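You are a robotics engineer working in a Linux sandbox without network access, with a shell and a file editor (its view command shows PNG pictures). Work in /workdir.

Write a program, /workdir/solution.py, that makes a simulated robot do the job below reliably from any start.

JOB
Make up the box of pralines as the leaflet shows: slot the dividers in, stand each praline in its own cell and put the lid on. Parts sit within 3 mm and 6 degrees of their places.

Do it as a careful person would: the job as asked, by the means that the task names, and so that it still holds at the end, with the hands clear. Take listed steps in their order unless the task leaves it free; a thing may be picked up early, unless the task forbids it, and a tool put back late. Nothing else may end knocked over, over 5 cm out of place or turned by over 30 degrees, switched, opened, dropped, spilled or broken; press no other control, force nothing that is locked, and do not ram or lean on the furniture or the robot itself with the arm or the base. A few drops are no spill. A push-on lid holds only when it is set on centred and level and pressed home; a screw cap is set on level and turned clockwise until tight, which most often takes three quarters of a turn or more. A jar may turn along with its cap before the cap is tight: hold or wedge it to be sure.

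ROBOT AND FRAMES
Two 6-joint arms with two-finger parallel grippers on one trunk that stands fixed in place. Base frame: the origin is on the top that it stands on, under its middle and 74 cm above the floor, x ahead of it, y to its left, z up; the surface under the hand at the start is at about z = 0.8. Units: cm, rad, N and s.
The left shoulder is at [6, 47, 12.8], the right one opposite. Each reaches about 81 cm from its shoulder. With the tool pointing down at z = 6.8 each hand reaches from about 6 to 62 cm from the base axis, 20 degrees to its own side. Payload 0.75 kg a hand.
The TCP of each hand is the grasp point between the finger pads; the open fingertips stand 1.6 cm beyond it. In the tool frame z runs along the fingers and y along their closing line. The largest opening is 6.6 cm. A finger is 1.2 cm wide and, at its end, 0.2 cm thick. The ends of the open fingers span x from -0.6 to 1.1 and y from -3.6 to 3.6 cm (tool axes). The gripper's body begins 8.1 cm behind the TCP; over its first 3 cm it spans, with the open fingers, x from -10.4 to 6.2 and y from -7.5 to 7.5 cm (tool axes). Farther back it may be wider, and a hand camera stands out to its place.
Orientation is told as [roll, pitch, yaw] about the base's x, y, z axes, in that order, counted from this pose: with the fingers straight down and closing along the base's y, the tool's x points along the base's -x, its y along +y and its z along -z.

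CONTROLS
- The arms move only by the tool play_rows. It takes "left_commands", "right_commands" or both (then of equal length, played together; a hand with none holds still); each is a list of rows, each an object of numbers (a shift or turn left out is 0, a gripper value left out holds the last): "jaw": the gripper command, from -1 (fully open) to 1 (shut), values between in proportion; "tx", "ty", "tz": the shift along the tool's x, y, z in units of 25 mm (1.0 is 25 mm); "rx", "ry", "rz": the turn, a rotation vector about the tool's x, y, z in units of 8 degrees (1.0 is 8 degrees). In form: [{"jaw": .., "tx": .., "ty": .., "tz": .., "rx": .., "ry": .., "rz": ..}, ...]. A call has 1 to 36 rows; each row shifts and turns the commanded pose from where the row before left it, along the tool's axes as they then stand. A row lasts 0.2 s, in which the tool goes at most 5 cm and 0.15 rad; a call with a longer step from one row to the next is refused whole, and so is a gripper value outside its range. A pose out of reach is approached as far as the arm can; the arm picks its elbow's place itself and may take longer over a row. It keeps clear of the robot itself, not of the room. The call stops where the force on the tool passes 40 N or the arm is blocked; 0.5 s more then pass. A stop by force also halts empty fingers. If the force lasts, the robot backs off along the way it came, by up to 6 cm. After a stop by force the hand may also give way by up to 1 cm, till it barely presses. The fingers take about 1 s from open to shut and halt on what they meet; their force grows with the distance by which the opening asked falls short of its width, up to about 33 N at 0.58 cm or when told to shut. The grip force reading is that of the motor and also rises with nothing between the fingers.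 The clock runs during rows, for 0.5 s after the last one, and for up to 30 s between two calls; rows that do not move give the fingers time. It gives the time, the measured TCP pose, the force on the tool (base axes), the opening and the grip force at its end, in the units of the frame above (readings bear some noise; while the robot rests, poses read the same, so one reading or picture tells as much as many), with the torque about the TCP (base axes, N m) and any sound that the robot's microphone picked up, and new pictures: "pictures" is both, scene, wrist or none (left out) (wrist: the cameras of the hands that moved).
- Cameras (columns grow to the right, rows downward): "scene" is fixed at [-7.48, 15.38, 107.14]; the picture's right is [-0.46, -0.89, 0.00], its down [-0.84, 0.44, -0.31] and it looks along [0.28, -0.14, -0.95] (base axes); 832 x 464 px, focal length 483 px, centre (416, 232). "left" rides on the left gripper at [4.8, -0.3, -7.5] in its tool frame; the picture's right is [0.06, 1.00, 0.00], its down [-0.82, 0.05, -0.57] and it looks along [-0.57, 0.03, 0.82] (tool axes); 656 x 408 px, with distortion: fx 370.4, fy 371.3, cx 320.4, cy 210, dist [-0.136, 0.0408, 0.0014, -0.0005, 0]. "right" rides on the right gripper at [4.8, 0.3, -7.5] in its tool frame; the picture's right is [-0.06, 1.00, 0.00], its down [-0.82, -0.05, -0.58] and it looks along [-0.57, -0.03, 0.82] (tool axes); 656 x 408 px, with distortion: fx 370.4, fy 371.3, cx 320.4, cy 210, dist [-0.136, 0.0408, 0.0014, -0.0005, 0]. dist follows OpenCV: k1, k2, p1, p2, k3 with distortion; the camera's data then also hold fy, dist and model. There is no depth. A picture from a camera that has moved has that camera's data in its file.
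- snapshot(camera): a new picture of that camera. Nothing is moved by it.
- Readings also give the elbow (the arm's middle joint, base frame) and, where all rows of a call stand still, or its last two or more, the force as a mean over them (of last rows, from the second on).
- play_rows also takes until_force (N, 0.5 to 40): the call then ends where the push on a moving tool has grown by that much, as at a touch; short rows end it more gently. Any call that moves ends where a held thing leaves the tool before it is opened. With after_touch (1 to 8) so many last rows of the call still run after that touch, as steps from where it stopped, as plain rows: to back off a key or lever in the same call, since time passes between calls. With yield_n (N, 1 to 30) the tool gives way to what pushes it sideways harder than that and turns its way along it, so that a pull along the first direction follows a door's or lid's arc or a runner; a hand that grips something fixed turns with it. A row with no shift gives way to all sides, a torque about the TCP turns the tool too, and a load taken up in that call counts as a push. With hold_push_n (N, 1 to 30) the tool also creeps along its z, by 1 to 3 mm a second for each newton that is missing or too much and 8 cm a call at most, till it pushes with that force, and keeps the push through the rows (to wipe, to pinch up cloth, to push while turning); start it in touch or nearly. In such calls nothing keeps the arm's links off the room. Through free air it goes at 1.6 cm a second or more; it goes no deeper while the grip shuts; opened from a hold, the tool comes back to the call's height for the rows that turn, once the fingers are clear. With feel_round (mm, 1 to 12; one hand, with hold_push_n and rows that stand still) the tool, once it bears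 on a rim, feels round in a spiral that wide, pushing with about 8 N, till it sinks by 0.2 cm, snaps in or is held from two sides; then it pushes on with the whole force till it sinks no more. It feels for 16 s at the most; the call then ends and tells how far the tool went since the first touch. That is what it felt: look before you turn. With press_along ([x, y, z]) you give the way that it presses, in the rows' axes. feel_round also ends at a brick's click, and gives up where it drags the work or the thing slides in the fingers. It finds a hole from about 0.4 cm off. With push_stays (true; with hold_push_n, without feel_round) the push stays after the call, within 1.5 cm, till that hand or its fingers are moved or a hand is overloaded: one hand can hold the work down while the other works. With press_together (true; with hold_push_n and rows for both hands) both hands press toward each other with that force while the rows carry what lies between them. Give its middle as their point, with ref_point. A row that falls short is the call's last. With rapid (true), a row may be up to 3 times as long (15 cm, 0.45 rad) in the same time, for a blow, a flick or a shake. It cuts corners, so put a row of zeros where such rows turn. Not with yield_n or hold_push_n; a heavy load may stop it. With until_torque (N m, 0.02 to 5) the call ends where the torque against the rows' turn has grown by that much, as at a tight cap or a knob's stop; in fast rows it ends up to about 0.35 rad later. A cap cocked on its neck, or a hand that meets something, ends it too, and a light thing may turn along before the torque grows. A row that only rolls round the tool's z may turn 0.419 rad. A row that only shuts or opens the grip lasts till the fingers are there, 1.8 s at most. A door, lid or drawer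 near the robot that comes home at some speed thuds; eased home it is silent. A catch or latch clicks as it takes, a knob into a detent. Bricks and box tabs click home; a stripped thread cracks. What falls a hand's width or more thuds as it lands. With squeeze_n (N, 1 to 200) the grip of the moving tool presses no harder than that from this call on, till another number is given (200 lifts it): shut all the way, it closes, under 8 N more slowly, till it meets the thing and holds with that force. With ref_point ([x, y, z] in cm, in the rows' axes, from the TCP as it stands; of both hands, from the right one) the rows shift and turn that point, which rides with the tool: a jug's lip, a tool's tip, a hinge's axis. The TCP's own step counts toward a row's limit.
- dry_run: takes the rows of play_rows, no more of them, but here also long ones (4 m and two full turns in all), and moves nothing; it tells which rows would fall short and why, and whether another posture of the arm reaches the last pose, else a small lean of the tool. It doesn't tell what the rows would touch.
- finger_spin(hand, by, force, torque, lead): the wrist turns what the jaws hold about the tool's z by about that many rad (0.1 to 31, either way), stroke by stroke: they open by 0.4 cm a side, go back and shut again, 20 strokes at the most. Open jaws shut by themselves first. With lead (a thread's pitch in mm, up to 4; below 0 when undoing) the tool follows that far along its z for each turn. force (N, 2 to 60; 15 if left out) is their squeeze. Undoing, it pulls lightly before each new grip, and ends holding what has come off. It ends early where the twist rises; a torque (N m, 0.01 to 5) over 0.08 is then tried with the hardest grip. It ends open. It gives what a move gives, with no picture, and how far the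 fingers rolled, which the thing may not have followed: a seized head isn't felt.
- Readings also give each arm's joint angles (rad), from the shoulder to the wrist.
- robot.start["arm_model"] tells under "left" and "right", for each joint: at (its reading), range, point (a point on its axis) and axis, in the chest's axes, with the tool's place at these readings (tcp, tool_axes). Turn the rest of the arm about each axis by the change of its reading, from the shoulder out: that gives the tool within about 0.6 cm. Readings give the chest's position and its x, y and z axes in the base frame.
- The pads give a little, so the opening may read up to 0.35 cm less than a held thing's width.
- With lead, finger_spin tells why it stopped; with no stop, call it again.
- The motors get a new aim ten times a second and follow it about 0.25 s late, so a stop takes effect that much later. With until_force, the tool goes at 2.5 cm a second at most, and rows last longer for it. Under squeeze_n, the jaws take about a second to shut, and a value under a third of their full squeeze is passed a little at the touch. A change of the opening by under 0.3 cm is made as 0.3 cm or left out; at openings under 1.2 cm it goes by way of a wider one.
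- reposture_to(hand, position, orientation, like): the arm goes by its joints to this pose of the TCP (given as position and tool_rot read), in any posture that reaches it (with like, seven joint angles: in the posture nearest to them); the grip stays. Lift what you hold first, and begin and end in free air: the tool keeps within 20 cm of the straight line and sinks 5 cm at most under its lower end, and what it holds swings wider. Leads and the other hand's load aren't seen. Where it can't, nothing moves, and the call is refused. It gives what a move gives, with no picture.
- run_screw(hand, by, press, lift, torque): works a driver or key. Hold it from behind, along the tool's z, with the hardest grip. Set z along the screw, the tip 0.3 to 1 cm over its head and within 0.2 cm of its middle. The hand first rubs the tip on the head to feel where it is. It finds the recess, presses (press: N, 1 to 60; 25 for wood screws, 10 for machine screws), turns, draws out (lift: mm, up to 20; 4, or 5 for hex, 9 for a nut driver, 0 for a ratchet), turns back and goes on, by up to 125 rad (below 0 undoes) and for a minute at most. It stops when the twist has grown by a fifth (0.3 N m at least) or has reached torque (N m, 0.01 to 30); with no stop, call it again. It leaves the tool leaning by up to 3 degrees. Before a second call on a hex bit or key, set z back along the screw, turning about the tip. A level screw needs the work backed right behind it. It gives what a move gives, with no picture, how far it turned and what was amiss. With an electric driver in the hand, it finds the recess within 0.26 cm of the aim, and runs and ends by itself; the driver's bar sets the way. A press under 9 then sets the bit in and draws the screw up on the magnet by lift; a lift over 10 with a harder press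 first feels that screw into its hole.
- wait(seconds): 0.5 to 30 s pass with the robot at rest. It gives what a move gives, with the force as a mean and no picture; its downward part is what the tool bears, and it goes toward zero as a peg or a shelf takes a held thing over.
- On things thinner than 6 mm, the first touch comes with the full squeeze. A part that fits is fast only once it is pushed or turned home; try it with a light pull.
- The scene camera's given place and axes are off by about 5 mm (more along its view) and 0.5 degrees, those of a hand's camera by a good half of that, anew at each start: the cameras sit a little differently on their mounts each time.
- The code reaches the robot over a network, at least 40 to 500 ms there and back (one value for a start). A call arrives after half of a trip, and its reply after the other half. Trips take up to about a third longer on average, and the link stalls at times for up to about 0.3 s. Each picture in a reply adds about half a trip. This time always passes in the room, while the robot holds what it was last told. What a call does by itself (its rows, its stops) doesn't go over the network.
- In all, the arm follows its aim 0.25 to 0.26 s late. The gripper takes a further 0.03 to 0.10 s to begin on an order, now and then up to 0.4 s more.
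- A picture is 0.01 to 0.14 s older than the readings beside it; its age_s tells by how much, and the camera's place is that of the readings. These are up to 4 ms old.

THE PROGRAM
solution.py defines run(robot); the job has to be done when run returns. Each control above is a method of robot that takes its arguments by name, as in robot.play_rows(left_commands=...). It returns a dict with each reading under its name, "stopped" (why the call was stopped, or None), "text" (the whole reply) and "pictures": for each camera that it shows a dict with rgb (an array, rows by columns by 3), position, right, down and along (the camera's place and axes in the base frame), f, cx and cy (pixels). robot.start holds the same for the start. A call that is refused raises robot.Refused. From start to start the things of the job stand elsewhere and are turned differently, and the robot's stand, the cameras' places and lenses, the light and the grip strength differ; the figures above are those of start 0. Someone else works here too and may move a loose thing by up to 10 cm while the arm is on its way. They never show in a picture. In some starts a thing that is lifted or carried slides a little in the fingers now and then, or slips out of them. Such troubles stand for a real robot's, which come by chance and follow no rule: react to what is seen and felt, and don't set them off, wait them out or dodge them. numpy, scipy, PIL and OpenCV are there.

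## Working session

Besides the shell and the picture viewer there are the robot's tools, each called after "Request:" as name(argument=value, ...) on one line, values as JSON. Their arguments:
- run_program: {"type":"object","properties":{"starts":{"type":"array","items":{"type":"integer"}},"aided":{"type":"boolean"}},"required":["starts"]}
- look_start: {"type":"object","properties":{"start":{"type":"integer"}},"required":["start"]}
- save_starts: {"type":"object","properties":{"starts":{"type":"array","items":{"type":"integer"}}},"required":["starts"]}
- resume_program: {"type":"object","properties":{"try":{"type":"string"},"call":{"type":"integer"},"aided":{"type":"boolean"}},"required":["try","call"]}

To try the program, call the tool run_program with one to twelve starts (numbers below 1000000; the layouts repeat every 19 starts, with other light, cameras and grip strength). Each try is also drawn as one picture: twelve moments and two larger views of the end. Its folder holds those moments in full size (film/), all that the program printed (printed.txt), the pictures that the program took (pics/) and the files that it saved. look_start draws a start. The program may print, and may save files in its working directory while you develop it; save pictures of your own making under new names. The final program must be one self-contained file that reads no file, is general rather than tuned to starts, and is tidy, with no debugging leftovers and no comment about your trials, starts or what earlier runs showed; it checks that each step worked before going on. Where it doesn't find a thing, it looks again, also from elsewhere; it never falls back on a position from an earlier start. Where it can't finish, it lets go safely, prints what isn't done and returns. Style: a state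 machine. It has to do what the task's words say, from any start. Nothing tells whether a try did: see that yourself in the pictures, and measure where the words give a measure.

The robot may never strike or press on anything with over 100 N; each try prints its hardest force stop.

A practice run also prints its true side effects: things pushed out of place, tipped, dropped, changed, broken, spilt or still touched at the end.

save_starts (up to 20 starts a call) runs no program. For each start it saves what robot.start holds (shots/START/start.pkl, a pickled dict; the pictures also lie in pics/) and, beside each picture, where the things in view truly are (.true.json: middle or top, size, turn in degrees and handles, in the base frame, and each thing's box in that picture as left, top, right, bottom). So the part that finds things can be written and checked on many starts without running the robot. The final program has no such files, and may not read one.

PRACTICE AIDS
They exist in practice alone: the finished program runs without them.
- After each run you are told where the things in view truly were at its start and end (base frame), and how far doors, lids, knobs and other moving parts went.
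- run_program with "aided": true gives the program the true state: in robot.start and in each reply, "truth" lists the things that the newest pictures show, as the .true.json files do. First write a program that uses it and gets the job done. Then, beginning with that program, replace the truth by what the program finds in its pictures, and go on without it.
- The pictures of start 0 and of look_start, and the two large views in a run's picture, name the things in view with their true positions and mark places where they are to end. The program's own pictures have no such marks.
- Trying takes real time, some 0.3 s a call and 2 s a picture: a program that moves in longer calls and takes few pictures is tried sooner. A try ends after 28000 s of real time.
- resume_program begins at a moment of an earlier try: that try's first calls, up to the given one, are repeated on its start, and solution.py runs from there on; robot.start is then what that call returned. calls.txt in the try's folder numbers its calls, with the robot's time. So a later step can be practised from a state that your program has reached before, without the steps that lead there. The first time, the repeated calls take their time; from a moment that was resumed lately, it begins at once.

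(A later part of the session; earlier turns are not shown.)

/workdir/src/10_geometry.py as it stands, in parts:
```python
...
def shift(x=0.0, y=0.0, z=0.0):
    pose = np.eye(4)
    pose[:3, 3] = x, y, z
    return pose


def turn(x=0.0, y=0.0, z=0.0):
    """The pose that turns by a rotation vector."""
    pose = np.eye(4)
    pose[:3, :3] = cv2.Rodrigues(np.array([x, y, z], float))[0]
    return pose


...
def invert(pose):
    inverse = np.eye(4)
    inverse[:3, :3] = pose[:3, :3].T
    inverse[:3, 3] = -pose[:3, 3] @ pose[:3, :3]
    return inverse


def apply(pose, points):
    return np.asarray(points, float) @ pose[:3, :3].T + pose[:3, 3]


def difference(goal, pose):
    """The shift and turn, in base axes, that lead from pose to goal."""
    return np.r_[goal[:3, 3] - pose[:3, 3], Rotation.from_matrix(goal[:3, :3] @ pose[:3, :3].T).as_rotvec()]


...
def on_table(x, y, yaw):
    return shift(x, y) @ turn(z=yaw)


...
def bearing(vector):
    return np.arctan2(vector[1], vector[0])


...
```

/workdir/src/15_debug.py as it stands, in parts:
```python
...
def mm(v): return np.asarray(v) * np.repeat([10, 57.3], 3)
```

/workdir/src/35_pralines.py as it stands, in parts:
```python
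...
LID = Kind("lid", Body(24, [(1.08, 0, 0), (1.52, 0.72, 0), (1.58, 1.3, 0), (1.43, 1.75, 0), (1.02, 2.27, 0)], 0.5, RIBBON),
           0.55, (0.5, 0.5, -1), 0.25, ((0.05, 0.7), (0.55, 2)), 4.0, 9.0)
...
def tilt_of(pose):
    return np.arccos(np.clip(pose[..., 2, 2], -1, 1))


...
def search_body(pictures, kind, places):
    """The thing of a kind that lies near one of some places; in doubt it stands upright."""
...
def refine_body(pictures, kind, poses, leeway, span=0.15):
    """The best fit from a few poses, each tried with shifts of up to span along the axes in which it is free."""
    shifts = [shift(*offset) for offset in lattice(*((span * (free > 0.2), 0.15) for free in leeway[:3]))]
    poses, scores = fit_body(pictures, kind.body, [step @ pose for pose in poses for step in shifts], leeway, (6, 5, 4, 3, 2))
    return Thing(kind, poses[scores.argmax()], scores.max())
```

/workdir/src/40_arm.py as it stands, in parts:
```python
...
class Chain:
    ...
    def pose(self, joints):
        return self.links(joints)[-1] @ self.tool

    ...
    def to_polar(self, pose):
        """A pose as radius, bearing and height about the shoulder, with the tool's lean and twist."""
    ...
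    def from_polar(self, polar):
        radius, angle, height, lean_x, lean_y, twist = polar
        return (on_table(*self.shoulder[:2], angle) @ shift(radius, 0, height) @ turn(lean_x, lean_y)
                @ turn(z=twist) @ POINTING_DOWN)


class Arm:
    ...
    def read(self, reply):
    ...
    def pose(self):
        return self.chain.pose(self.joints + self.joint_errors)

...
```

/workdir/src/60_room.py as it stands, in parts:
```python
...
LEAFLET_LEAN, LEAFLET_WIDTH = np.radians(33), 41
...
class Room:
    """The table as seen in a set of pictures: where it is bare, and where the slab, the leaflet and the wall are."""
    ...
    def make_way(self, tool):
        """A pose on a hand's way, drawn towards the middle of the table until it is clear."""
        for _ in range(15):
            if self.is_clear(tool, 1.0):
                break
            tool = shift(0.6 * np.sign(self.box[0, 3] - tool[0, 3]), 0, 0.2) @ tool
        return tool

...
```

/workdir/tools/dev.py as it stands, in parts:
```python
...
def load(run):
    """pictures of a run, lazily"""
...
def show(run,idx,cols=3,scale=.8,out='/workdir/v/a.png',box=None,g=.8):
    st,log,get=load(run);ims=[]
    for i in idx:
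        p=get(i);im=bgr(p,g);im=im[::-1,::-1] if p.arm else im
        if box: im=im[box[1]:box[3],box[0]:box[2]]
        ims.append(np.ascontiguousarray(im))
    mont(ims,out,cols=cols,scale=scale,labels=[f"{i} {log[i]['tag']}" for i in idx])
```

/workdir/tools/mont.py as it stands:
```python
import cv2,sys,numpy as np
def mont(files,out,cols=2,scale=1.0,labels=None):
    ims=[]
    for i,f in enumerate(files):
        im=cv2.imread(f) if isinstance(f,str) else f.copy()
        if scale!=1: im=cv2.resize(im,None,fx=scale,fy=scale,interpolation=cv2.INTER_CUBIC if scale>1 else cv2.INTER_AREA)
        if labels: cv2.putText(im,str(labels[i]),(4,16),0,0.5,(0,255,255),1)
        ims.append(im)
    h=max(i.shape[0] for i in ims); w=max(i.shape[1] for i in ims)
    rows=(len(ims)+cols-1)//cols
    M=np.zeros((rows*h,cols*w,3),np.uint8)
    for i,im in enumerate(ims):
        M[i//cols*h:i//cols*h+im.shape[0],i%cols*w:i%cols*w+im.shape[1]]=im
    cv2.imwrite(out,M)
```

View /workdir/runs/019_start60/film.png

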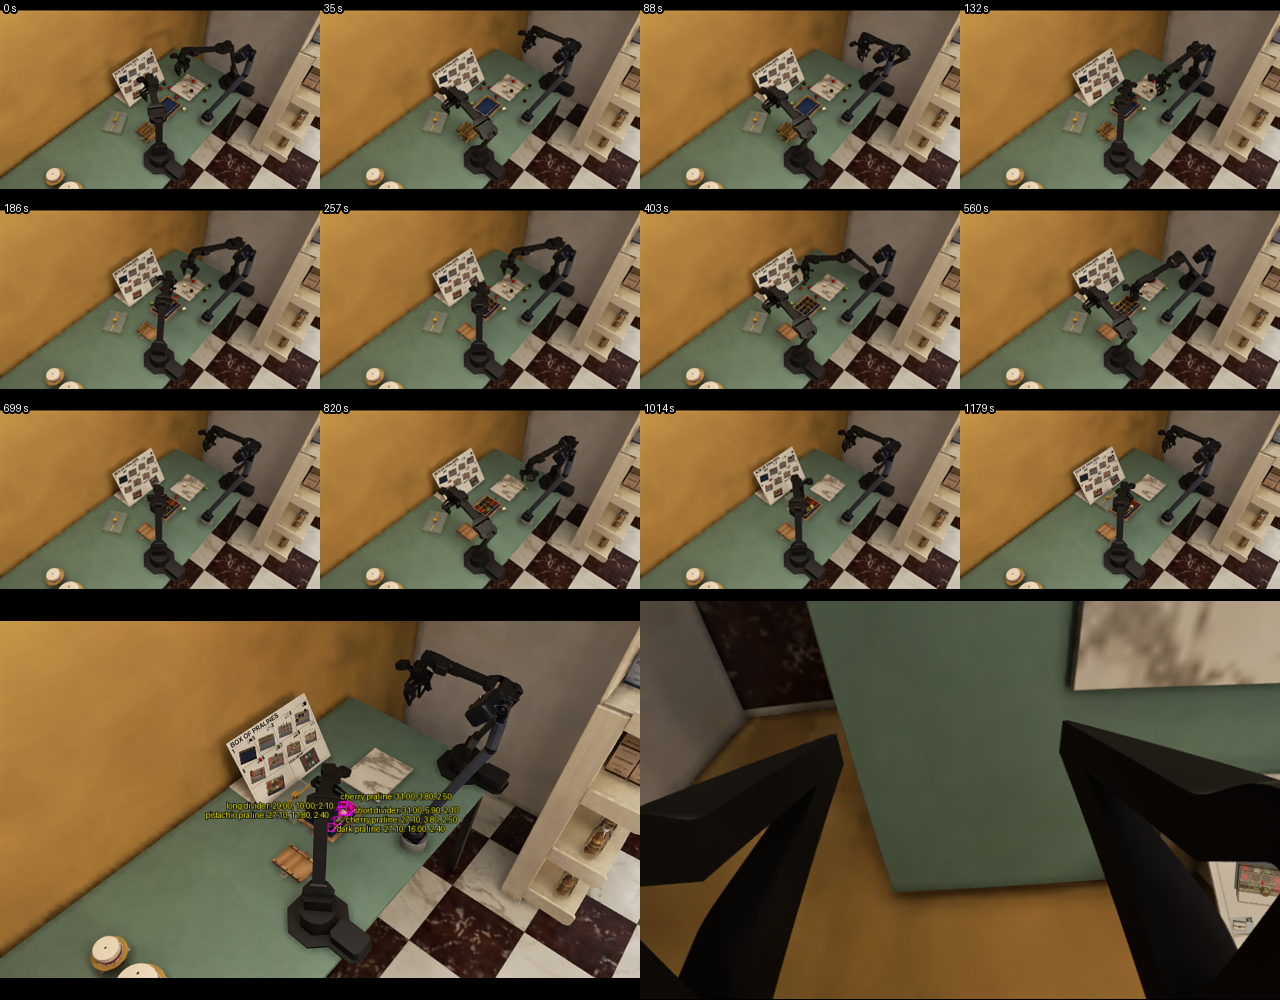

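```bash
cd /workdir && python - <<'E'
import sys;sys.path.insert(0,'tools')
from dev import *
exec(open('tools/pral.py').read())
st,log,get=load('019_start44')
ims=[]
for i in (162,163,164):
    p=get(i);pose=log[162]['extra']['pose'] 
    base=log[162]; p0=get(162); rel=invert(p0.arm.pose)@pose; pose=p.arm.pose@rel
    starts=[shift(0,0,dz)@pose@turn(y=a)@turn(z=c) for a in np.radians(np.arange(-20,21,4)) for dz in (-.3,0,.3) for c in (-.05,0,.05)]
    t=refine_body([p],LID,starts,(0.3,0.3,0.3,0.1,0.1,0.1))
    print(i,t.merit,mm(difference(t.pose,pose)),np.degrees(tilt_of(t.pose)),t.pose[:3,2],t.place, 'tool',p.arm.pose[:3,3],p.arm.pose[:3,1])
for i in (165,166,167):
    p=get(i)
t=search_body([get(i) for i in (165,166,167)],LID,[np.array([20.64,-.24,5.33])]);print(t.merit,t.place,np.degrees(tilt_of(t.pose)),t.pose[:3,2])
for s,i0 in((45,175),(49,185),(43,150),(40,150)):
    st,log,get=load(f'019_start{s}');print(len(log))
    b=[l for l in open(f'runs/019_start{s}/printed.txt') if '(0, 0) [' in l][-1];g=np.array(b.split('[')[1].split(']')[0].split(),float)
    t=search_body([get(i) for i in range(i0,i0+3)],LID,[g]);print(s,t.merit,t.place-g,np.degrees(tilt_of(t.pose)),np.degrees(bearing(t.pose[:3,0])))
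E
for s in 49 43; do echo == $s; grep -E "take_divider|P2|P3|P4|SETBACK|watch [0-9]" runs/019_start$s/printed.txt | head -70 | cut -c1-170; done
```

```text
162 7.724169724531395 [ 0.14  0.46  0.15  0.02 -1.16  6.3 ] 1.4021003381677593 [-0.02  0.01  1.  ] [20.65  0.14  8.67] tool [20.64 -0.25  9.59] [1.   0.01 0.01]
163 7.014300501900866 [ 0.19  0.6   0.46  0.26 -0.72  6.36] 1.0670978889976916 [-0.01  0.02  1.  ] [20.55 -0.17  7.42] tool [20.54 -0.57  8.31] [1.   0.01 0.  ]
164 7.338398430534565 [0.13 1.33 5.64 2.68 0.17 6.76] 0.1924693072431976 [-0. -0.  1.] [20.71 -0.38  7.1 ] tool [20.69 -0.83  7.48] [1.   0.   0.01]
3.0628319794911447 [20.12 -0.44  5.82] 12.68666973063662 [-0.22 -0.03  0.98]
178
45 13.086872119892258 [ 0.23 -0.21  0.15] 0.052407548884580865 90.78658377084962
188
49 12.917758853094574 [-0.21 -0.13  0.11] 0.09471142221281317 91.25412005928072
153
43 13.163767598141908 [ 0.02 -0.02  0.14] 0.07885612751416314 90.77238543397759
153
40 9.584689257600276 [ 0.22 -0.34  0.35] 0.09557007246933832 90.27309217681417
== 49
STATE post_watch 58 108.3
STATE take_divider 59 114.1
  watch 1.0 166 slip [ 0.34 -0.14  0.2 ] at [ 0.26  5.61 30.3   4.    0.02  0.29]
  P2 [-0.64  0.48 -0.38] [-0.1, 0.3, 5.3]
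  P3 [-0.13 -0.6  -1.47] [8.5, -14.1, -1.8]
  P4 [ 0.8  -1.56 -0.6  -0.5  -0.25 -0.07] [1.4, -3.1, 10.5]
  watch 1.0 202 slip [0.68 0.57 0.52] at [-0.02 -0.87 -0.04  0.01  0.19 -0.  ]
STATE take_divider 77 145.7
  watch 0.99 168 slip [-0.14  0.37  0.24] at [-0.44  2.27 33.07  3.62 -0.44 -0.26]
  P2 [0.33 1.34 1.58] [-0.4, 1.0, 6.2]
  P3 [-0.39 -0.09 -0.88] [8.9, -13.1, -2.3]
  P4 [ 0.58 -0.65 -1.06 -0.28 -0.32  0.01] [3.4, -4.0, 12.6]
  watch 0.91 181 slip [0.03 1.03 0.2 ] at [-0.02 -0.62 -0.04 -0.08  0.14 -0.  ]
STATE post_watch 94 174.6
STATE take_divider 95 178.5
  watch 0.85 107 slip [-0.14 -0.3   0.05] at [ 1.88  4.05 90.65  4.58  0.06 -0.06]
  P2 [-0.24  1.1  -0.17] [0.0, -3.4, 5.1]
  P3 [ 0.19  0.16 -1.55] [4.4, -7.9, -4.1]
  P4 [-0.24 -0.55 -0.55  0.19  0.01  0.11] [2.8, -3.8, 12.8]
  watch 0.67 64 slip [ 0.57  0.33 -0.29] at [-0.    0.02 -0.22 -0.1  -0.    0.  ]
STATE take_divider 114 211.7
  watch 0.89 118 slip [ 0.41 -0.76 -0.14] at [-37.84   2.44  91.22   4.62   0.34   0.11]
  P2 [-0.28  1.14  0.43] [1.5, -1.3, 5.7]
  P3 [-0.46 -1.04  7.19] [5.5, -6.7, 7.2]
  P4 [-0.81 -1.32 11.69  0.06  0.75  0.57] [5.5, -6.7, 7.2]
SETBACK the divider did not go into its slots
  watch 0.93 125 slip [ 0.45 -0.05  4.54] at [-36.82   4.04  89.91   9.12   0.32   0.22]
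  P2 [-1.56  0.53  3.23] [-0.5, -1.7, 9.1]
  P3 [-0.66 -1.34  7.53] [5.4, -8.8, 4.8]
  P4 [-1.03 -1.85 12.02 -0.5   0.86  0.4 ] [5.4, -8.8, 4.8]
SETBACK the divider did not go into its slots
  watch 0.87 118 slip [1.03 0.3  4.18] at [-39.77   5.53  92.06   8.46   0.41  -0.4 ]
  P2 [ 0.64  0.03 -0.21] [-0.9, -1.4, 4.5]
  P3 [-1.05 -2.53  6.48] [4.7, -7.2, 6.5]
  P4 [-1.26 -2.99 10.97 -0.38  0.51  0.23] [4.7, -7.2, 6.5]
SETBACK the divider did not go into its slots
  watch 0.96 133 slip [1.68 0.94 4.62] at [-38.6    6.68  91.35   8.96   0.01  -0.37]
  P2 [0.19 1.13 0.51] [1.2, -2.2, 5.3]
  P3 [-0.22 -1.35  5.84] [4.7, -8.5, 5.7]
  P4 [-0.38 -1.69 10.34 -0.09  0.38  0.28] [4.7, -8.5, 5.7]
SETBACK the divider did not go into its slots
  watch 0.98 133 slip [1.02 0.87 4.62] at [-38.98   5.99  91.28   9.21   0.13  -0.15]
  P2 [-0.81  0.32  1.31] [-0.8, -2.2, 5.4]
  P3 [-0.63 -1.9   5.87] [2.6, -7.7, 5.5]
  P4 [-1.03 -2.43 10.38 -0.56  0.98  0.28] [2.6, -7.7, 5.5]
SETBACK the divider did not go into its slots
  watch 1.0 137 slip [2.2  1.24 5.63] at [-40.98   5.72  91.44  10.14   0.41   0.27]
  P2 [ 0.44  1.33 -1.15] [-2.6, 2.6, 3.3]
  P3 [-1.28 -0.79  0.19] [0.4, -2.6, 4.2]
  P4 [-1.24 -1.11 -1.59 -0.08  0.04 -0.01] [0.7, -0.2, 9.3]
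  watch 0.58 58 slip [ 0.94  1.6  -0.36] at [-0.   -0.18  0.01 -0.45 -0.   -0.  ]
STATE take_divider 182 328.3
  watch 0.9 107 slip [-0.5  -1.73  0.24] at [-77.91   5.05  88.52   4.59   0.23  -0.08]
  P2 [-0.82  1.3   0.43] [-1.1, -0.9, 5.8]
  P3 [-0.87 -1.19  7.33] [6.2, -6.2, 8.1]
  P4 [-1.1  -1.44 11.83  0.13  0.49  0.42] [6.2, -6.2, 8.1]
SETBACK the divider did not go into its slots
  watch 0.9 122 slip [ 0.31 -0.    3.94] at [-76.87   3.56  90.07   8.62   0.23   0.11]
  P2 [-0.53  0.61  0.95] [0.1, -2.0, 5.3]
  P3 [ 1.02 -0.02 -0.16] [5.8, -7.4, -3.1]
  P4 [ 0.4  -0.11 -1.5  -0.19  0.16  0.22] [2.5, -2.1, 9.7]
  watch 0.6 89 slip [0.33 1.67 0.16] at [-0.    0.22  0.18 -0.03  0.01  0.  ]
SETBACK the cherry praline is not where it was
SETBACK the layered praline is not where it was
== 43
STATE post_watch 58 135.1
STATE take_divider 59 141.9
  watch 0.98 171 slip [-0.03  0.26  0.02] at [ 0.09  2.76 34.43  3.44  0.08  0.12]
  P2 [ 1.25 -1.88  5.1 ] [-0.5, 3.4, 4.4]
  P3 [-1.9  -2.59  4.82] [8.5, -16.7, 0.9]
  P4 [-1.64 -3.04  9.27 -0.33 -0.48 -0.36] [8.5, -16.7, 0.9]
SETBACK the divider did not go into its slots
  watch 0.99 180 slip [-0.92 -0.29 -6.39] at [ 0.58  1.04 32.25 -2.93  0.01 -0.18]
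  P2 [-0.1   0.85  0.46] [-10.6, 19.6, -0.3]
  P3 [ 0.35 -0.08 -1.4 ] [13.0, -25.7, -1.9]
  P4 [ 0.42 -0.59  0.4  -0.22 -0.16 -0.06] [0.0, -0.3, -2.6]
  watch 0.99 181 slip [ 0.47 -0.18 -0.28] at [-0.03 -0.12  0.22 -0.5   0.17 -0.  ]
STATE take_divider 83 194.0
  watch 1.0 165 slip [ 0.93  0.6  -0.08] at [ 0.67  5.36 32.65  3.69 -0.23  0.05]
  P2 [0.72 0.37 3.21] [-0.4, 3.7, 7.8]
  P3 [ 1.26 -1.2   8.77] [7.7, -16.4, 5.8]
  P4 [ 1.43 -1.89 13.09 -0.93 -0.25 -0.31] [7.7, -16.4, 5.8]
SETBACK the divider did not go into its slots
  watch 0.91 157 slip [1.33 1.38 3.34] at [ 0.12  5.03 34.04  6.91 -0.36  0.09]
  P2 [ 2.01 -0.34  3.96] [-4.8, 12.0, 4.3]
  P3 [-0.51 -2.37  4.12] [8.8, -20.8, 1.4]
  P4 [-0.46 -2.86  8.54 -0.46 -0.03 -0.21] [8.8, -20.8, 1.4]
SETBACK the divider did not go into its slots
  watch 0.99 149 slip [-0.26 -0.1  -5.93] at [-0.73  3.11 33.03 -2.2  -0.24 -0.02]
  P2 [ 1.05 -1.62  6.01] [0.7, 1.5, 5.6]
  P3 [-2.51 -1.74  5.16] [9.0, -22.5, 3.2]
  P4 [-2.32 -2.2   9.57 -0.42 -0.31 -0.31] [9.0, -22.5, 3.2]
SETBACK the divider did not go into its slots
  watch 0.98 137 slip [-1.28 -0.81 -6.55] at [-0.4   2.21 31.75 -2.6  -0.04  0.09]
SETBACK the left hand did not get to its place
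  watch 0.97 119 slip [-0.74  0.02 -0.25] at [-1.31  6.77 55.87  1.31 -0.91  0.25]
  P2 [-1.69  9.46 -2.44] [-0.2, 2.8, 3.5]
  P3 [ 1.31 -0.63 -1.53] [12.5, -30.1, 0.5]
  P4 [ 1.13 -0.93 -0.77 -0.    0.05 -0.08] [11.9, -26.8, 3.2]
  watch 0.9 162 slip [ 0.8   0.92 -0.27] at [-0.02 -0.13  0.15 -0.27  0.14 -0.  ]
STATE post_watch 137 314.5
STATE take_divider 138 319.0
  watch 0.99 135 slip [ 0.55  0.18 -0.25] at [ 5.14  8.9  91.48  4.64  0.01 -0.36]
  P2 [ 0.07  1.53 -1.65] [-4.3, 10.7, 2.5]
  P3 [-0.39 -0.66  1.38] [5.9, -19.9, -1.8]
  P4 [-0.29 -0.71 -0.2  -0.21  0.33 -0.08] [6.0, -27.9, -1.5]
  watch 0.88 99 slip [ 0.44  0.34 -0.04] at [-0.01 -0.27  0.14 -0.26  0.06 -0.  ]
STATE take_divider 157 360.3
  watch 1.0 221 slip [-0.21 -0.23 -0.17] at [-14.69  14.2   88.2    4.28  -0.15  -0.2 ]
  P2 [-0.54  1.22  0.3 ] [-1.4, 2.0, 4.4]
  P3 [ 0.11  0.62 -1.69] [8.7, -24.3, -1.2]
  P4 [-0.18  0.37 -0.52 -0.17 -0.01 -0.17] [7.7, -22.7, -1.6]
  watch 0.92 131 slip [-0.17  0.71 -0.05] at [-0.01  0.2   0.19 -0.21  0.06  0.  ]
STATE take_divider 176 403.2
  watch 0.83 193 slip [ 0.15 -0.38 -0.13] at [-34.33  25.87  96.35   3.95   0.66  -0.13]
  P2 [-0.35  0.49  1.49] [0.4, -0.8, 5.1]
  P3 [ 0.14 -0.19 -0.7 ] [11.4, -21.3, -2.3]
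  P4 [-0.14 -0.51 -0.73 -0.03  0.15  0.05] [9.2, -19.9, -1.5]
  watch 0.89 116 slip [ 0.75  1.52 -0.14] at [-0.01  0.24  0.79 -0.17  0.05  0.  ]
SETBACK the dark praline is not where it was
SETBACK the layered praline is not where it was
```

```bash
cd /workdir && cat > t50.py <<'E'
import sys;sys.path.insert(0,'tools')
from dev import *
import re
for s in (23,60,44,45,49,43,40):
    run=f'019_start{s}';st,log,get=load(run)
    L=open(f'runs/{run}/printed.txt').read().split('\n')
    g=[l for l in L if '(0, 0) [' in l][0];goal=np.array(g.split('[')[1].split(']')[0].split(),float)
    idx=[i for i,l in enumerate(log) if l['tag']=='survey'][:11]
    pics=[get(i) for i in idx]
    room=Room(pics,on_table(goal[0],goal[1],0))
    i=[i for i,l in enumerate(log) if l['tag']=='take lid'][0];p=get(i);lid=log[i]['extra']['pose'];arm=p.arm
    start=arm.pose;grip=invert(lid)@shift(z=-3)@start
    ends=[shift(goal[0],goal[1],goal[2]+3.5)@turn(z=a)@grip for a in (np.pi/2,-np.pi/2)]
    tw=float(g.split('array([')[2].split(']')[0].split(',')[2])
    end=min(ends,key=lambda e:abs(np.degrees(arm.chain.to_polar(e)[5])-tw))
    a,b=arm.chain.to_polar(start),arm.chain.to_polar(end);a[2]=9.5
    C=np.array([(x,y,z) for x in (-9.3,0,9.3) for y in (-7.3,0,7.3) for z in (-4.135,-1.135)])
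    out=[]
    for pol in np.linspace(a,b,12):
        tool=room.make_way(arm.chain.from_polar(pol));x,y,z=apply(invert(room.leaflet)@tool@invert(grip),C).T
        gap=np.maximum(z*np.sin(LEAFLET_LEAN)-x*np.cos(LEAFLET_LEAN),np.abs(y)-LEAFLET_WIDTH/2).min();out.append(gap)
    print(s,'leaflet',room.leaflet[:2,3],np.degrees(bearing(room.leaflet[:3,0])).round(),np.round(out,1))
E
python t50.py
```

```text
23 leaflet [47.57  9.86] 0.0 [ 3.3  0.5 -2.4 -1.9 -0.9 -2.  -0.5  1.5  4.1  7.2 10.8 14.8]
60 leaflet [53.3   9.47] 0.0 [ 6.6  4.6  2.5 -0.6 -0.9  0.6  2.3  4.4  6.6  9.1 11.9 14.8]
44 leaflet [42.54 -5.24] 0.0 [ 6.7  3.3  4.6  1.9  2.8 -0.1  1.5  3.5  5.8  8.5 11.5 14.8]
45 leaflet [52.85  8.61] 0.0 [ 3.4  3.5  3.8  3.6  4.4  5.3  6.   7.4  9.  10.8 12.7 14.8]
49 leaflet [52.76  8.34] 0.0 [ 2.5  2.5  2.8 -0.1  1.1  2.5  1.9  4.1  6.5  9.1 11.9 14.8]
43 leaflet [52.72 -7.06] 0.0 [ 4.1  1.8  2.4  3.1  4.   5.   6.2  7.6  9.1 10.8 12.7 14.8]
40 leaflet [52.63  5.13] 0.0 [ 9.9  6.6  4.4  4.5  4.8  4.5  5.5  6.2  8.  10.  12.3 14.8]
```

```bash
cd /workdir && cat > tools/divlog.py <<'E'
import sys,glob,re,numpy as np
np.set_printoptions(suppress=True,linewidth=220,precision=1)
def arrs(l): return [np.array(x.replace(',',' ').split(),float) for x in re.findall(r'\[([^\]]*)\]',l)]
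def attempts(pattern):
  for d in sorted(glob.glob(f'/workdir/runs/{pattern}')):
    k=-1;cur=[];a=None;loc=None
    for l in open(d+'/printed.txt'):
        if l.startswith('STATE take_divider'):k+=1
        if l.startswith('STATE slot_divider'):a=dict(run=d[-11:],k=k,loc=[])
        if a is None:continue
        if l.startswith('  locate box'):a['loc'].append(arrs(l)[0])
        if l.startswith('  approach'):a['ap']=arrs(l)[0]
        if l.startswith('  watch') and 'P4' not in a:a['slip']=arrs(l)[0]
        for p in('P2','P3','P4'):
            if l.startswith('  '+p):a[p]=arrs(l)[0]
        if l.startswith('SETBACK') and 'P4' in a:a['ok']=0;cur.append(a);a=None
        elif l.startswith('  watch') and 'P4' in a and a['P4'][2]<3:
            a['ok']=1;cur.append(a)
            for c in cur:c['seat']=a['P4'];yield c
            cur=[];a=None
if __name__=='__main__':
    n=f=0
    for a in attempts(sys.argv[1]):
        n+=1;f+=a['ok']
        if a['ok'] and len(sys.argv)<3:continue
        print(a['run'],a['k'],'ok ' if a['ok'] else 'JAM','P2',a['P2'],'P3',a['P3'],'rot',a['P4'][3:],'seat',a['seat'][[0,1,5]],'lat-seat',round(a['P3'][0]-a['seat'][0],1))
    print(n,f)
E
python tools/divlog.py '019*' all | cut -c1-190; grep -c P2 runs/018_start38/printed.txt
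```

```text
019_start23 0 ok  P2 [ 0.3  1.2 -0. ] P3 [-0.1 -0.1 -2.7] rot [-0.6 -0.3 -0. ] seat [ 0.8 -0.5 -0. ] lat-seat -0.9
019_start23 1 ok  P2 [-0.7  1.1  0.4] P3 [ 0.2 -0.8 -1.7] rot [-0.1 -0.2 -0. ] seat [ 0.3 -0.7 -0. ] lat-seat -0.1
019_start23 1 ok  P2 [-0.5  0.9  0.9] P3 [ 0.4 -0.  -1.1] rot [-0.5  0.1 -0.1] seat [ 0.4 -0.9 -0.1] lat-seat -0.0
019_start23 2 ok  P2 [-0.9  2.1 -0.6] P3 [-0.   0.5 -1.4] rot [-0.4  0.4 -0.2] seat [-1.  -0.7 -0.2] lat-seat 1.0
019_start23 3 ok  P2 [-0.4  1.6  1.1] P3 [ 0.7 -0.  -1.6] rot [-0.3  0.1 -0. ] seat [ 0.1 -0.4 -0. ] lat-seat 0.6
019_start23 4 JAM P2 [-2.3  1.3  3.9] P3 [-0.8 -0.9 11.3] rot [-0.1  1.2  0.1] seat [ 0.5 -1.  -0.1] lat-seat -1.3
019_start23 4 ok  P2 [-0.4  1.1  0.6] P3 [ 1.  -0.4 -2. ] rot [-0.3  0.3 -0.1] seat [ 0.5 -1.  -0.1] lat-seat 0.4
019_start40 0 ok  P2 [-0.5  0.5 -0.4] P3 [ 1.1 -0.8 -1.2] rot [-0.6 -0.4 -0. ] seat [ 1.5 -1.4 -0. ] lat-seat -0.4
019_start40 0 ok  P2 [-0.2  0.9  0.7] P3 [ 0.2 -0.  -1.3] rot [-0.3 -0.  -0.1] seat [ 0.4 -0.7 -0.1] lat-seat -0.2
019_start40 1 ok  P2 [-0.3  1.4  0.1] P3 [ 0.2  0.  -0.7] rot [-0.2  0.   0.2] seat [ 0.4 -0.5  0.2] lat-seat -0.1
019_start40 2 ok  P2 [-1.   1.5  1.6] P3 [0.7 0.1 0. ] rot [-0.1  0.1  0.1] seat [-0.1 -0.2  0.1] lat-seat 0.8
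019_start40 3 JAM P2 [-1.1  1.1  3.1] P3 [-0.4 -1.2 10.9] rot [-0.2  1.4  0.6] seat [ 0.9 -0.3  0.1] lat-seat -1.3
019_start40 3 ok  P2 [-0.8  0.6  1.1] P3 [ 1.4 -0.1  0.1] rot [-0.3  0.3  0.1] seat [ 0.9 -0.3  0.1] lat-seat 0.5
019_start40 4 ok  P2 [ 0.3  0.2 -0.2] P3 [-0.4 -0.1 -0.8] rot [-0.3  0.2 -0.1] seat [-0.1 -0.4 -0.1] lat-seat -0.3
019_start43 0 JAM P2 [ 1.2 -1.9  5.1] P3 [-1.9 -2.6  4.8] rot [-0.3 -0.5 -0.4] seat [ 0.4 -0.6 -0.1] lat-seat -2.3
019_start43 0 ok  P2 [-0.1  0.8  0.5] P3 [ 0.3 -0.1 -1.4] rot [-0.2 -0.2 -0.1] seat [ 0.4 -0.6 -0.1] lat-seat -0.1
019_start43 1 JAM P2 [0.7 0.4 3.2] P3 [ 1.3 -1.2  8.8] rot [-0.9 -0.2 -0.3] seat [ 1.1 -0.9 -0.1] lat-seat 0.1
019_start43 1 JAM P2 [ 2.  -0.3  4. ] P3 [-0.5 -2.4  4.1] rot [-0.5 -0.  -0.2] seat [ 1.1 -0.9 -0.1] lat-seat -1.6
019_start43 1 JAM P2 [ 1.1 -1.6  6. ] P3 [-2.5 -1.7  5.2] rot [-0.4 -0.3 -0.3] seat [ 1.1 -0.9 -0.1] lat-seat -3.6
019_start43 1 ok  P2 [-1.7  9.5 -2.4] P3 [ 1.3 -0.6 -1.5] rot [-0.   0.1 -0.1] seat [ 1.1 -0.9 -0.1] lat-seat 0.2
019_start43 2 ok  P2 [ 0.1  1.5 -1.6] P3 [-0.4 -0.7  1.4] rot [-0.2  0.3 -0.1] seat [-0.3 -0.7 -0.1] lat-seat -0.1
019_start43 3 ok  P2 [-0.5  1.2  0.3] P3 [ 0.1  0.6 -1.7] rot [-0.2 -0.  -0.2] seat [-0.2  0.4 -0.2] lat-seat 0.3
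019_start43 4 ok  P2 [-0.3  0.5  1.5] P3 [ 0.1 -0.2 -0.7] rot [-0.   0.1  0.1] seat [-0.1 -0.5  0.1] lat-seat 0.3
019_start44 0 ok  P2 [0.  0.9 1.2] P3 [ 0.1  0.7 -0.6] rot [-0.2 -0.1  0.1] seat [0.  0.5 0.1] lat-seat 0.0
019_start44 1 ok  P2 [0.6 0.9 1.8] P3 [-0.3 -0.8 -0.6] rot [-0.3  0.2 -0. ] seat [-0.2 -1.  -0. ] lat-seat -0.2
019_start44 1 ok  P2 [0.5 0.6 4.6] P3 [ 0.7 -0.3  3.3] rot [-0.4  0.   0. ] seat [ 1.1 -1.2  0. ] lat-seat -0.4
019_start44 2 ok  P2 [ 0.1  1.3 -0.7] P3 [ 0.2 -0.4 -2. ] rot [0.3 0.2 0.1] seat [-0.3 -0.4  0.1] lat-seat 0.6
019_start44 3 ok  P2 [0.6 0.9 1.2] P3 [-0.1 -0.3 -1.1] rot [-0.1  0.1  0.1] seat [-0.  -1.   0.1] lat-seat -0.0
019_start44 4 ok  P2 [0.5 0.5 1. ] P3 [ 0.1 -1.6 -1. ] rot [-0.1  0.3  0.1] seat [ 0.  -1.4  0.1] lat-seat 0.1
019_start45 0 ok  P2 [ 0.5  0.7 -0.1] P3 [-0.   0.3 -2.8] rot [-0.5 -0.2 -0.3] seat [ 0.9 -0.6 -0.3] lat-seat -0.9
019_start45 1 JAM P2 [0.8 0.8 1.3] P3 [ 1.  -1.1  7.2] rot [-0.2 -0.3 -0.1] seat [ 0.3 -0.1  0.2] lat-seat 0.8
019_start45 1 JAM P2 [2.6 3.6 0.2] P3 [3.7 1.9 7. ] rot [-0.1 -0.4  0.5] seat [ 0.3 -0.1  0.2] lat-seat 3.4
019_start45 1 ok  P2 [-1.1  0.9 -1.1] P3 [ 0.2 -0.3 -2.5] rot [-0.3 -0.1  0.2] seat [ 0.3 -0.1  0.2] lat-seat -0.1
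019_start45 2 ok  P2 [-0.2  1.7 -0.3] P3 [ 0.6  0.8 -2.1] rot [-0.2  0.1 -0.3] seat [ 0.3  0.3 -0.3] lat-seat 0.3
019_start45 3 ok  P2 [-0.1  1.9  0.3] P3 [ 0.1  0.9 -1.7] rot [0.1 0.2 0. ] seat [0.1 1.1 0. ] lat-seat -0.1
019_start45 4 JAM P2 [-1.9  1.4  2.5] P3 [-1.8 -1.1 11.6] rot [-0.5  1.3  0.6] seat [ 0.1 -1.9  0.2] lat-seat -1.9
019_start45 4 ok  P2 [-0.4  0.8 -2.1] P3 [ 0.4 -0.3 -1.9] rot [-0.2  0.3  0.2] seat [ 0.1 -1.9  0.2] lat-seat 0.2
019_start49 0 ok  P2 [-0.6  0.5 -0.4] P3 [-0.1 -0.6 -1.5] rot [-0.5 -0.2 -0.1] seat [ 0.8 -1.6 -0.1] lat-seat -0.9
019_start49 1 ok  P2 [0.3 1.3 1.6] P3 [-0.4 -0.1 -0.9] rot [-0.3 -0.3  0. ] seat [ 0.6 -0.7  0. ] lat-seat -1.0
019_start49 2 ok  P2 [-0.2  1.1 -0.2] P3 [ 0.2  0.2 -1.6] rot [0.2 0.  0.1] seat [-0.2 -0.6  0.1] lat-seat 0.4
019_start49 3 JAM P2 [-0.3  1.1  0.4] P3 [-0.5 -1.   7.2] rot [0.1 0.8 0.6] seat [-1.2 -1.1 -0. ] lat-seat 0.8
019_start49 3 JAM P2 [-1.6  0.5  3.2] P3 [-0.7 -1.3  7.5] rot [-0.5  0.9  0.4] seat [-1.2 -1.1 -0. ] lat-seat 0.6
019_start49 3 JAM P2 [ 0.6  0.  -0.2] P3 [-1.1 -2.5  6.5] rot [-0.4  0.5  0.2] seat [-1.2 -1.1 -0. ] lat-seat 0.2
019_start49 3 JAM P2 [0.2 1.1 0.5] P3 [-0.2 -1.4  5.8] rot [-0.1  0.4  0.3] seat [-1.2 -1.1 -0. ] lat-seat 1.0
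019_start49 3 JAM P2 [-0.8  0.3  1.3] P3 [-0.6 -1.9  5.9] rot [-0.6  1.   0.3] seat [-1.2 -1.1 -0. ] lat-seat 0.6
019_start49 3 ok  P2 [ 0.4  1.3 -1.1] P3 [-1.3 -0.8  0.2] rot [-0.1  0.  -0. ] seat [-1.2 -1.1 -0. ] lat-seat -0.0
019_start49 4 JAM P2 [-0.8  1.3  0.4] P3 [-0.9 -1.2  7.3] rot [0.1 0.5 0.4] seat [ 0.4 -0.1  0.2] lat-seat -1.3
019_start49 4 ok  P2 [-0.5  0.6  0.9] P3 [ 1.  -0.  -0.2] rot [-0.2  0.2  0.2] seat [ 0.4 -0.1  0.2] lat-seat 0.6
019_start60 0 ok  P2 [-0.4  0.5 -0.3] P3 [-0.5 -0.7 -1. ] rot [-0.2  0.   0.1] seat [-0.1 -0.6  0.1] lat-seat -0.4
019_start60 1 ok  P2 [0.5 1.4 0.5] P3 [-0.2  0.2 -0.7] rot [-0.3 -0.2  0. ] seat [-0.2 -0.4  0. ] lat-seat -0.0
019_start60 2 ok  P2 [-0.3  1.2 -1.2] P3 [ 0.3 -0.3 -0.9] rot [-0.4  0.3  0.2] seat [-0.3 -1.5  0.2] lat-seat 0.6
019_start60 3 ok  P2 [-0.8  0.6  1.7] P3 [ 1.  -1.1 -0.7] rot [-0.1  0.2  0.1] seat [ 0.5 -1.5  0.1] lat-seat 0.5
019_start60 4 ok  P2 [-0.6  1.1 -1.1] P3 [ 0.5 -0.7 -0.9] rot [-0.1 -0.   0.6] seat [ 0.2 -1.   0.6] lat-seat 0.3
019_start94 0 JAM P2 [ 0.2  0.9 -0.5] P3 [ 1.1 -1.1  7.4] rot [-0.3 -0.5 -0.2] seat [-0.6 -0.8 -0.2] lat-seat 1.8
019_start94 0 JAM P2 [1.9 0.7 3.3] P3 [ 2.5 -1.9 12.5] rot [-0.9 -0.8  0.2] seat [-0.6 -0.8 -0.2] lat-seat 3.1
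019_start94 0 ok  P2 [0.4 0.8 1.4] P3 [-0.9  0.5 -1.3] rot [-0.6 -0.3 -0.2] seat [-0.6 -0.8 -0.2] lat-seat -0.3
019_start94 1 JAM P2 [1.6 1.8 2.4] P3 [ 1.3 -0.6  6.6] rot [-0.4 -0.6 -0.5] seat [ 2.  -0.7 -0. ] lat-seat -0.7
019_start94 1 ok  P2 [0.2 0.8 1.4] P3 [ 1.4 -0.5 -0.1] rot [-0.2 -0.1 -0. ] seat [ 2.  -0.7 -0. ] lat-seat -0.7
019_start94 2 ok  P2 [-0.3  1.7 -0.5] P3 [ 0.5 -0.1 -0.9] rot [ 0.   0.1 -0.2] seat [-0.3 -0.5 -0.2] lat-seat 0.8
019_start94 3 ok  P2 [ 0.2  1.7 -0.9] P3 [ 0.6 -0.1 -0.4] rot [ 0.1 -0.1 -0.2] seat [ 0.6 -0.5 -0.2] lat-seat -0.0
019_start94 4 ok  P2 [-0.1  1.6  0.7] P3 [ 0.1 -0.1  0.4] rot [-0.1 -0.2 -0.1] seat [ 0.1  0.1 -0.1] lat-seat 0.0
61 43
0
```

```bash
cd /workdir && python tools/cells.py 019_start60 019_start23 019_start40 019_start45 | cut -c1-140
```

```text
60 56 dark (4.0, -6.0) true [1. 1.] (0, '') | est 6.63 [ 0.37  0.89  0.03 -0.01 -0.02  
60 62 dark (0.0, -2.0) true [2. 1.] (0, '') | est 7.13 [ 2.12  0.63  0.01  0.01 -0.    
60 64 dark (0.0, -2.0) true [0. 0.] (0, '') | est 8.03 [-0.42 -0.01  0.   -0.    0.02 -
60 70 dark (0.0, 2.0) true [5. 3.] (0, '') | est 6.63 [ 4.28  2.71  0.03  0.02  0.02 -
60 72 dark (0.0, 2.0) true [0.5 0.5] (0, '') | est 7.71 [ 0.73  1.17  0.    0.01  0.   -
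60 78 dark (-4.0, 6.0) true [1.5 0.5] (0, '') | est 6.12 [ 0.46  1.04  0.09 -0.02  0.01 -
60 84 cher (0.0, -6.0) true [ 0.  -1.5] (0, '') | est 1.88 [-0.13 -0.26  0.04 -0.    0.    
60 90 cher (-4.0, -6.0) true [ 0.5 -1. ] (0, '') | est 1.61 [ 0.62 -0.52  0.03 -0.    0.    
60 101 cher (4.0, 6.0) true [-0.5  1. ] (0, '') | est  2.13 [ 0.81  0.28  0.09 -0.   -0.   
60 107 cher (0.0, 6.0) true [0.5 0.5] (0, '') | est  2.02 [ 2.12  0.55  0.01  0.   -0.   
60 109 cher (0.0, 6.0) true [-0.5  0.5] (0, '') | est  2.14 [-1.25  0.28  0.03 -0.    0.   
60 115 pist (-4.0, 2.0) true [ 0.5 -1.5] (0, '') | est  10.05 [ 0.68 -0.55  0.1  -0.02 -0.01
60 121 pist (4.0, -2.0) true [1. 2.] (0, '') | est  9.14 [ 0.15  0.85  0.13  0.01 -0.01 
60 127 laye (4.0, 2.0) true [ 1. -1.] (0, 0.0) | est  9.0 [ 0.8  -0.44  0.05 -0.04  0.    
60 133 laye (-4.0, -2.0) true None None | est  8.65 [ 0.57  0.19  0.06  0.03 -0.   
23 62 dark (4.0, -6.0) true [2. 0.] (0, '') | est 7.72 [ 1.51  0.29  0.03 -0.01  0.01 -
23 68 dark (0.0, -2.0) true [-1.  0.] (0, '') | est 8.01 [-1.19  0.47  0.05  0.02  0.04  
23 74 dark (-4.0, 6.0) true [-2.  0.] (0, '') | est 5.94 [-1.94  0.05  0.03  0.02 -0.01 -
23 76 dark (-4.0, 6.0) true [-1.  0.] (0, '') | est 7.48 [-0.49 -0.63 -0.01 -0.    0.02  
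23 82 dark (0.0, 2.0) true [0. 0.] (0, '') | est 7.28 [-0.2   1.1   0.    0.    0.02  
23 88 cher (0.0, -6.0) true [0. 0.] (0, '') | est 2.24 [-1.34 -0.2   0.09  0.   -0.   -
23 94 cher (-4.0, -6.0) true [-1.  0.] (0, '') | est 1.91 [ 0.57  0.46  0.02 -0.   -0.   -
23 100 cher (0.0, 6.0) true [1. 1.] (0, '') | est  1.92 [-0.17 -0.67  0.08 -0.    0.   
23 106 cher (4.0, 6.0) true [0.  1.5] (0, '') | est  1.89 [ 0.15 -0.12 -0.01 -0.   -0.   
23 112 pist (4.0, -2.0) true [ 1.  -0.5] (0, '') | est  10.56 [ 0.75 -0.6   0.12  0.01  0.  
23 118 pist (-4.0, 2.0) true [ 0.  -0.5] (0, '') | est  10.54 [ 0.27  0.43  0.07 -0.01  0.  
23 124 laye (-4.0, -2.0) true [0.  0.5] (0, 90.0) | est  7.47 [-0.27  0.52  0.07  0.02 -0.   
23 130 laye (4.0, 2.0) true None None | est  7.82 [-0.61 -0.71  0.09  0.05 -0.   
40 63 dark (-4.0, 6.0) true [ 1.  -0.5] (0, '') | est 4.22 [-0.25  0.75  0.12  0.01 -0.01 -
40 73 dark (4.0, -6.0) true [3. 2.] (0, '') | est 6.56 [ 2.73  1.96 -0.01  0.01 -0.01 -
40 75 dark (4.0, -6.0) true [ 0.  -0.5] (0, '') | est 5.58 [-0.1   0.22  0.01  0.03 -0.02  
40 81 dark (0.0, -2.0) true [0. 1.] (0, '') | est 6.63 [ 0.76  1.32  0.01  0.01 -0.01 -
40 87 dark (0.0, 2.0) true [1.5 2. ] (0, '') | est 6.88 [ 1.69  1.6   0.02  0.03 -0.01 -
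40 89 dark (0.0, 2.0) true [0. 1.] (0, '') | est 6.16 [ 0.09  0.72  0.04 -0.01  0.03 -
40 95 cher (4.0, 6.0) true [-1.  1.] (0, '') | est 1.25 [ 0.28  1.09 -0.    0.   -0.   -
40 101 cher (-4.0, -6.0) true [-2. -0.] (0, '') | est  2.45 [-1.77 -0.34  0.05  0.    0.   
40 107 cher (0.0, -6.0) true [-0.5 -0. ] (0, '') | est  2.0 [-0.58  0.84  0.04  0.    0.   -
40 118 cher (0.0, 6.0) true [0.5 1. ] (0, '') | est  1.45 [ 1.26  0.53  0.01  0.   -0.   
40 124 pist (-4.0, 2.0) true [-1.  1.] (0, '') | est  7.32 [-0.73  0.85  0.12 -0.01 -0.   
40 130 pist (4.0, -2.0) true [1.5 2. ] (0, '') | est  9.17 [ 1.15  0.87  0.12  0.   -0.01 
40 136 laye (-4.0, -2.0) true None None | est  8.95 [-1.23 -0.67  0.05  0.02 -0.   
40 142 laye (4.0, 2.0) true [-1. -7.] (90, -35.0) | est  3.66 [-0.42 -1.83  0.05  0.01  0.   
45 63 dark (4.0, -6.0) true [3. 3.] (0, '') | est 5.87 [ 3.28  2.61  0.05 -0.01 -0.02 -
45 65 dark (4.0, -6.0) true [-4. -4.] (0, '') | est 7.99 [-3.79 -4.02 -0.02  0.01  0.    
45 67 dark (4.0, -6.0) true [-1. -1.] (0, '') | est 7.84 [-1.16 -0.67  0.04  0.    0.02 -
45 73 dark (0.0, -2.0) true [1. 0.] (0, '') | est 6.42 [0.51 0.51 0.05 0.03 0.03 0.  ]
45 84 dark (-4.0, 6.0) true [0. 1.] (0, '') | est 8.07 [-0.16  0.22  0.01 -0.02  0.03  
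45 100 dark (0.0, 2.0) true [1.5 0. ] (0, '') | est  7.31 [ 1.   -1.14  0.03 -0.03  0.03 
45 106 cher (-4.0, -6.0) true [-1.5 -1. ] (0, '') | est  2.28 [-1.36  0.08  0.03  0.    0.   
45 112 cher (0.0, -6.0) true [ 1.5 -0. ] (0, '') | est  2.48 [ 2.3   0.08  0.03 -0.   -0.   
45 114 cher (0.0, -6.0) true [-2.5 -1. ] (0, '') | est  2.18 [-2.88 -1.59  0.02 -0.    0.   
45 116 cher (0.0, -6.0) true [-4.5 -2. ] (0, '') | est  1.98 [-4.75 -1.36  0.07 -0.   -0.   
45 118 cher (0.0, -6.0) true [ 0.5 -1. ] (0, '') | est  2.23 [-0.7  -1.46  0.02  0.    0.   
45 129 cher (4.0, 6.0) true [-2.  1.] (0, '') | est  1.8 [-2.42  1.57  0.09 -0.   -0.   -
45 131 cher (4.0, 6.0) true [-2.  2.] (0, '') | est  1.63 [-2.35  1.19  0.01  0.    0.   
45 133 cher (4.0, 6.0) true [0. 1.] (0, '') | est  2.23 [ 0.67 -0.58  0.03 -0.    0.   
45 139 cher (0.0, 6.0) true [0. 1.] (0, '') | est  2.07 [-0.08 -0.64  0.02 -0.    0.   
45 145 pist (4.0, -2.0) true [2. 1.] (0, '') | est  9.65 [ 1.37  0.04  0.12 -0.   -0.   
45 151 pist (-4.0, 2.0) true [-1.  0.] (0, '') | est  10.28 [-0.54  0.99  0.02 -0.01 -0.01
45 157 laye (4.0, 2.0) true [ 0. -1.] (0, 90.0) | est  9.35 [-0.35 -0.65  0.1  -0.03 -0.   
45 167 laye (-4.0, -2.0) true [-1.  2.] (0, -90.0) | est  9.66 [-0.9   1.54  0.05 -0.04 -0.   
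```

```bash
cd /workdir && sed -n '332,351p' runs/019_start40/printed.txt | cut -c1-200; python - <<'E'
import sys;sys.path.insert(0,'tools')
from dev import *
show('019_start40',[140,141,142,147,150,151],cols=3,scale=.8)
st,log,get=load('019_start40')
for i in (140,141,142,143):
    print(i,[ (t['name'],t['centre'],t['tilt'],t['yaw']) for t in log[i]['truth'] if 'lay' in t['name']])
print({t['name'] for l in log for t in l['truth'] or []})
E
```

```text
  CELL layered praline (-4.0, -2.0) 136 8.95 [-1.23 -0.67  0.05  0.02 -0.    0.08]
STATE choose 486 1227.1
STATE inspect 486 1227.1
  inspect 137 [('la', 8.4, array([44.11, -2.32,  1.45]), 0)] expected [43.37 -2.22  1.12]
  plan left 3.44 (4.0, 2.0) [34.72 12.15  2.34] [0.] [array([ -8.88, -15.66, -29.54]), array([-11.45, -13.8 , -39.36])]
STATE take 494 1251.1
  before 140 6.82 [ 0.46  0.06  0.12 -0.05 -0.01  0.03]
  approach 3 [ 2.07  1.1   3.4  -0.11 -0.26  0.56]
  grip 2.2 4.4
STATE put 502 1271.9
  held 141 0.47 2.2 [-0.07 -0.17 -2.58  0.   -0.    0.  ]
  locate box 141 0.86 54 [-0.2  -0.16 -1.73]
  approach 2 [ 0.52  0.38 -1.18 -0.2  -0.09 -0.02]
  down 0.1 [-0.03 -1.35 -0.76] [3.0, -3.6, 6.2]
  opened 2.52 [ 0.08 -1.22 -0.89]
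STATE check_cell 509 1288.7
  locate box 142 0.81 87 [-0.37 -0.25 -1.26]
  CELL layered praline (4.0, 2.0) 142 3.66 [-0.42 -1.83  0.05  0.01  0.    0.25]
STATE choose 511 1290.5
STATE inspect 511 1290.5
140 [('layered praline', [43.9, -2.4, 1.2], 0, 8.0)]
141 [('layered praline', [34.7, 11.6, 5.2], 90, 84.0)]
142 [('layered praline', [34.9, 11.3, 2.4], 90, -35.0)]
143 [('layered praline', [34.9, 11.3, 2.4], 90, -35.0)]
{'pistachio praline', 'cherry praline', 'layered praline', 'long divider', 'short divider', 'dark praline'}
```

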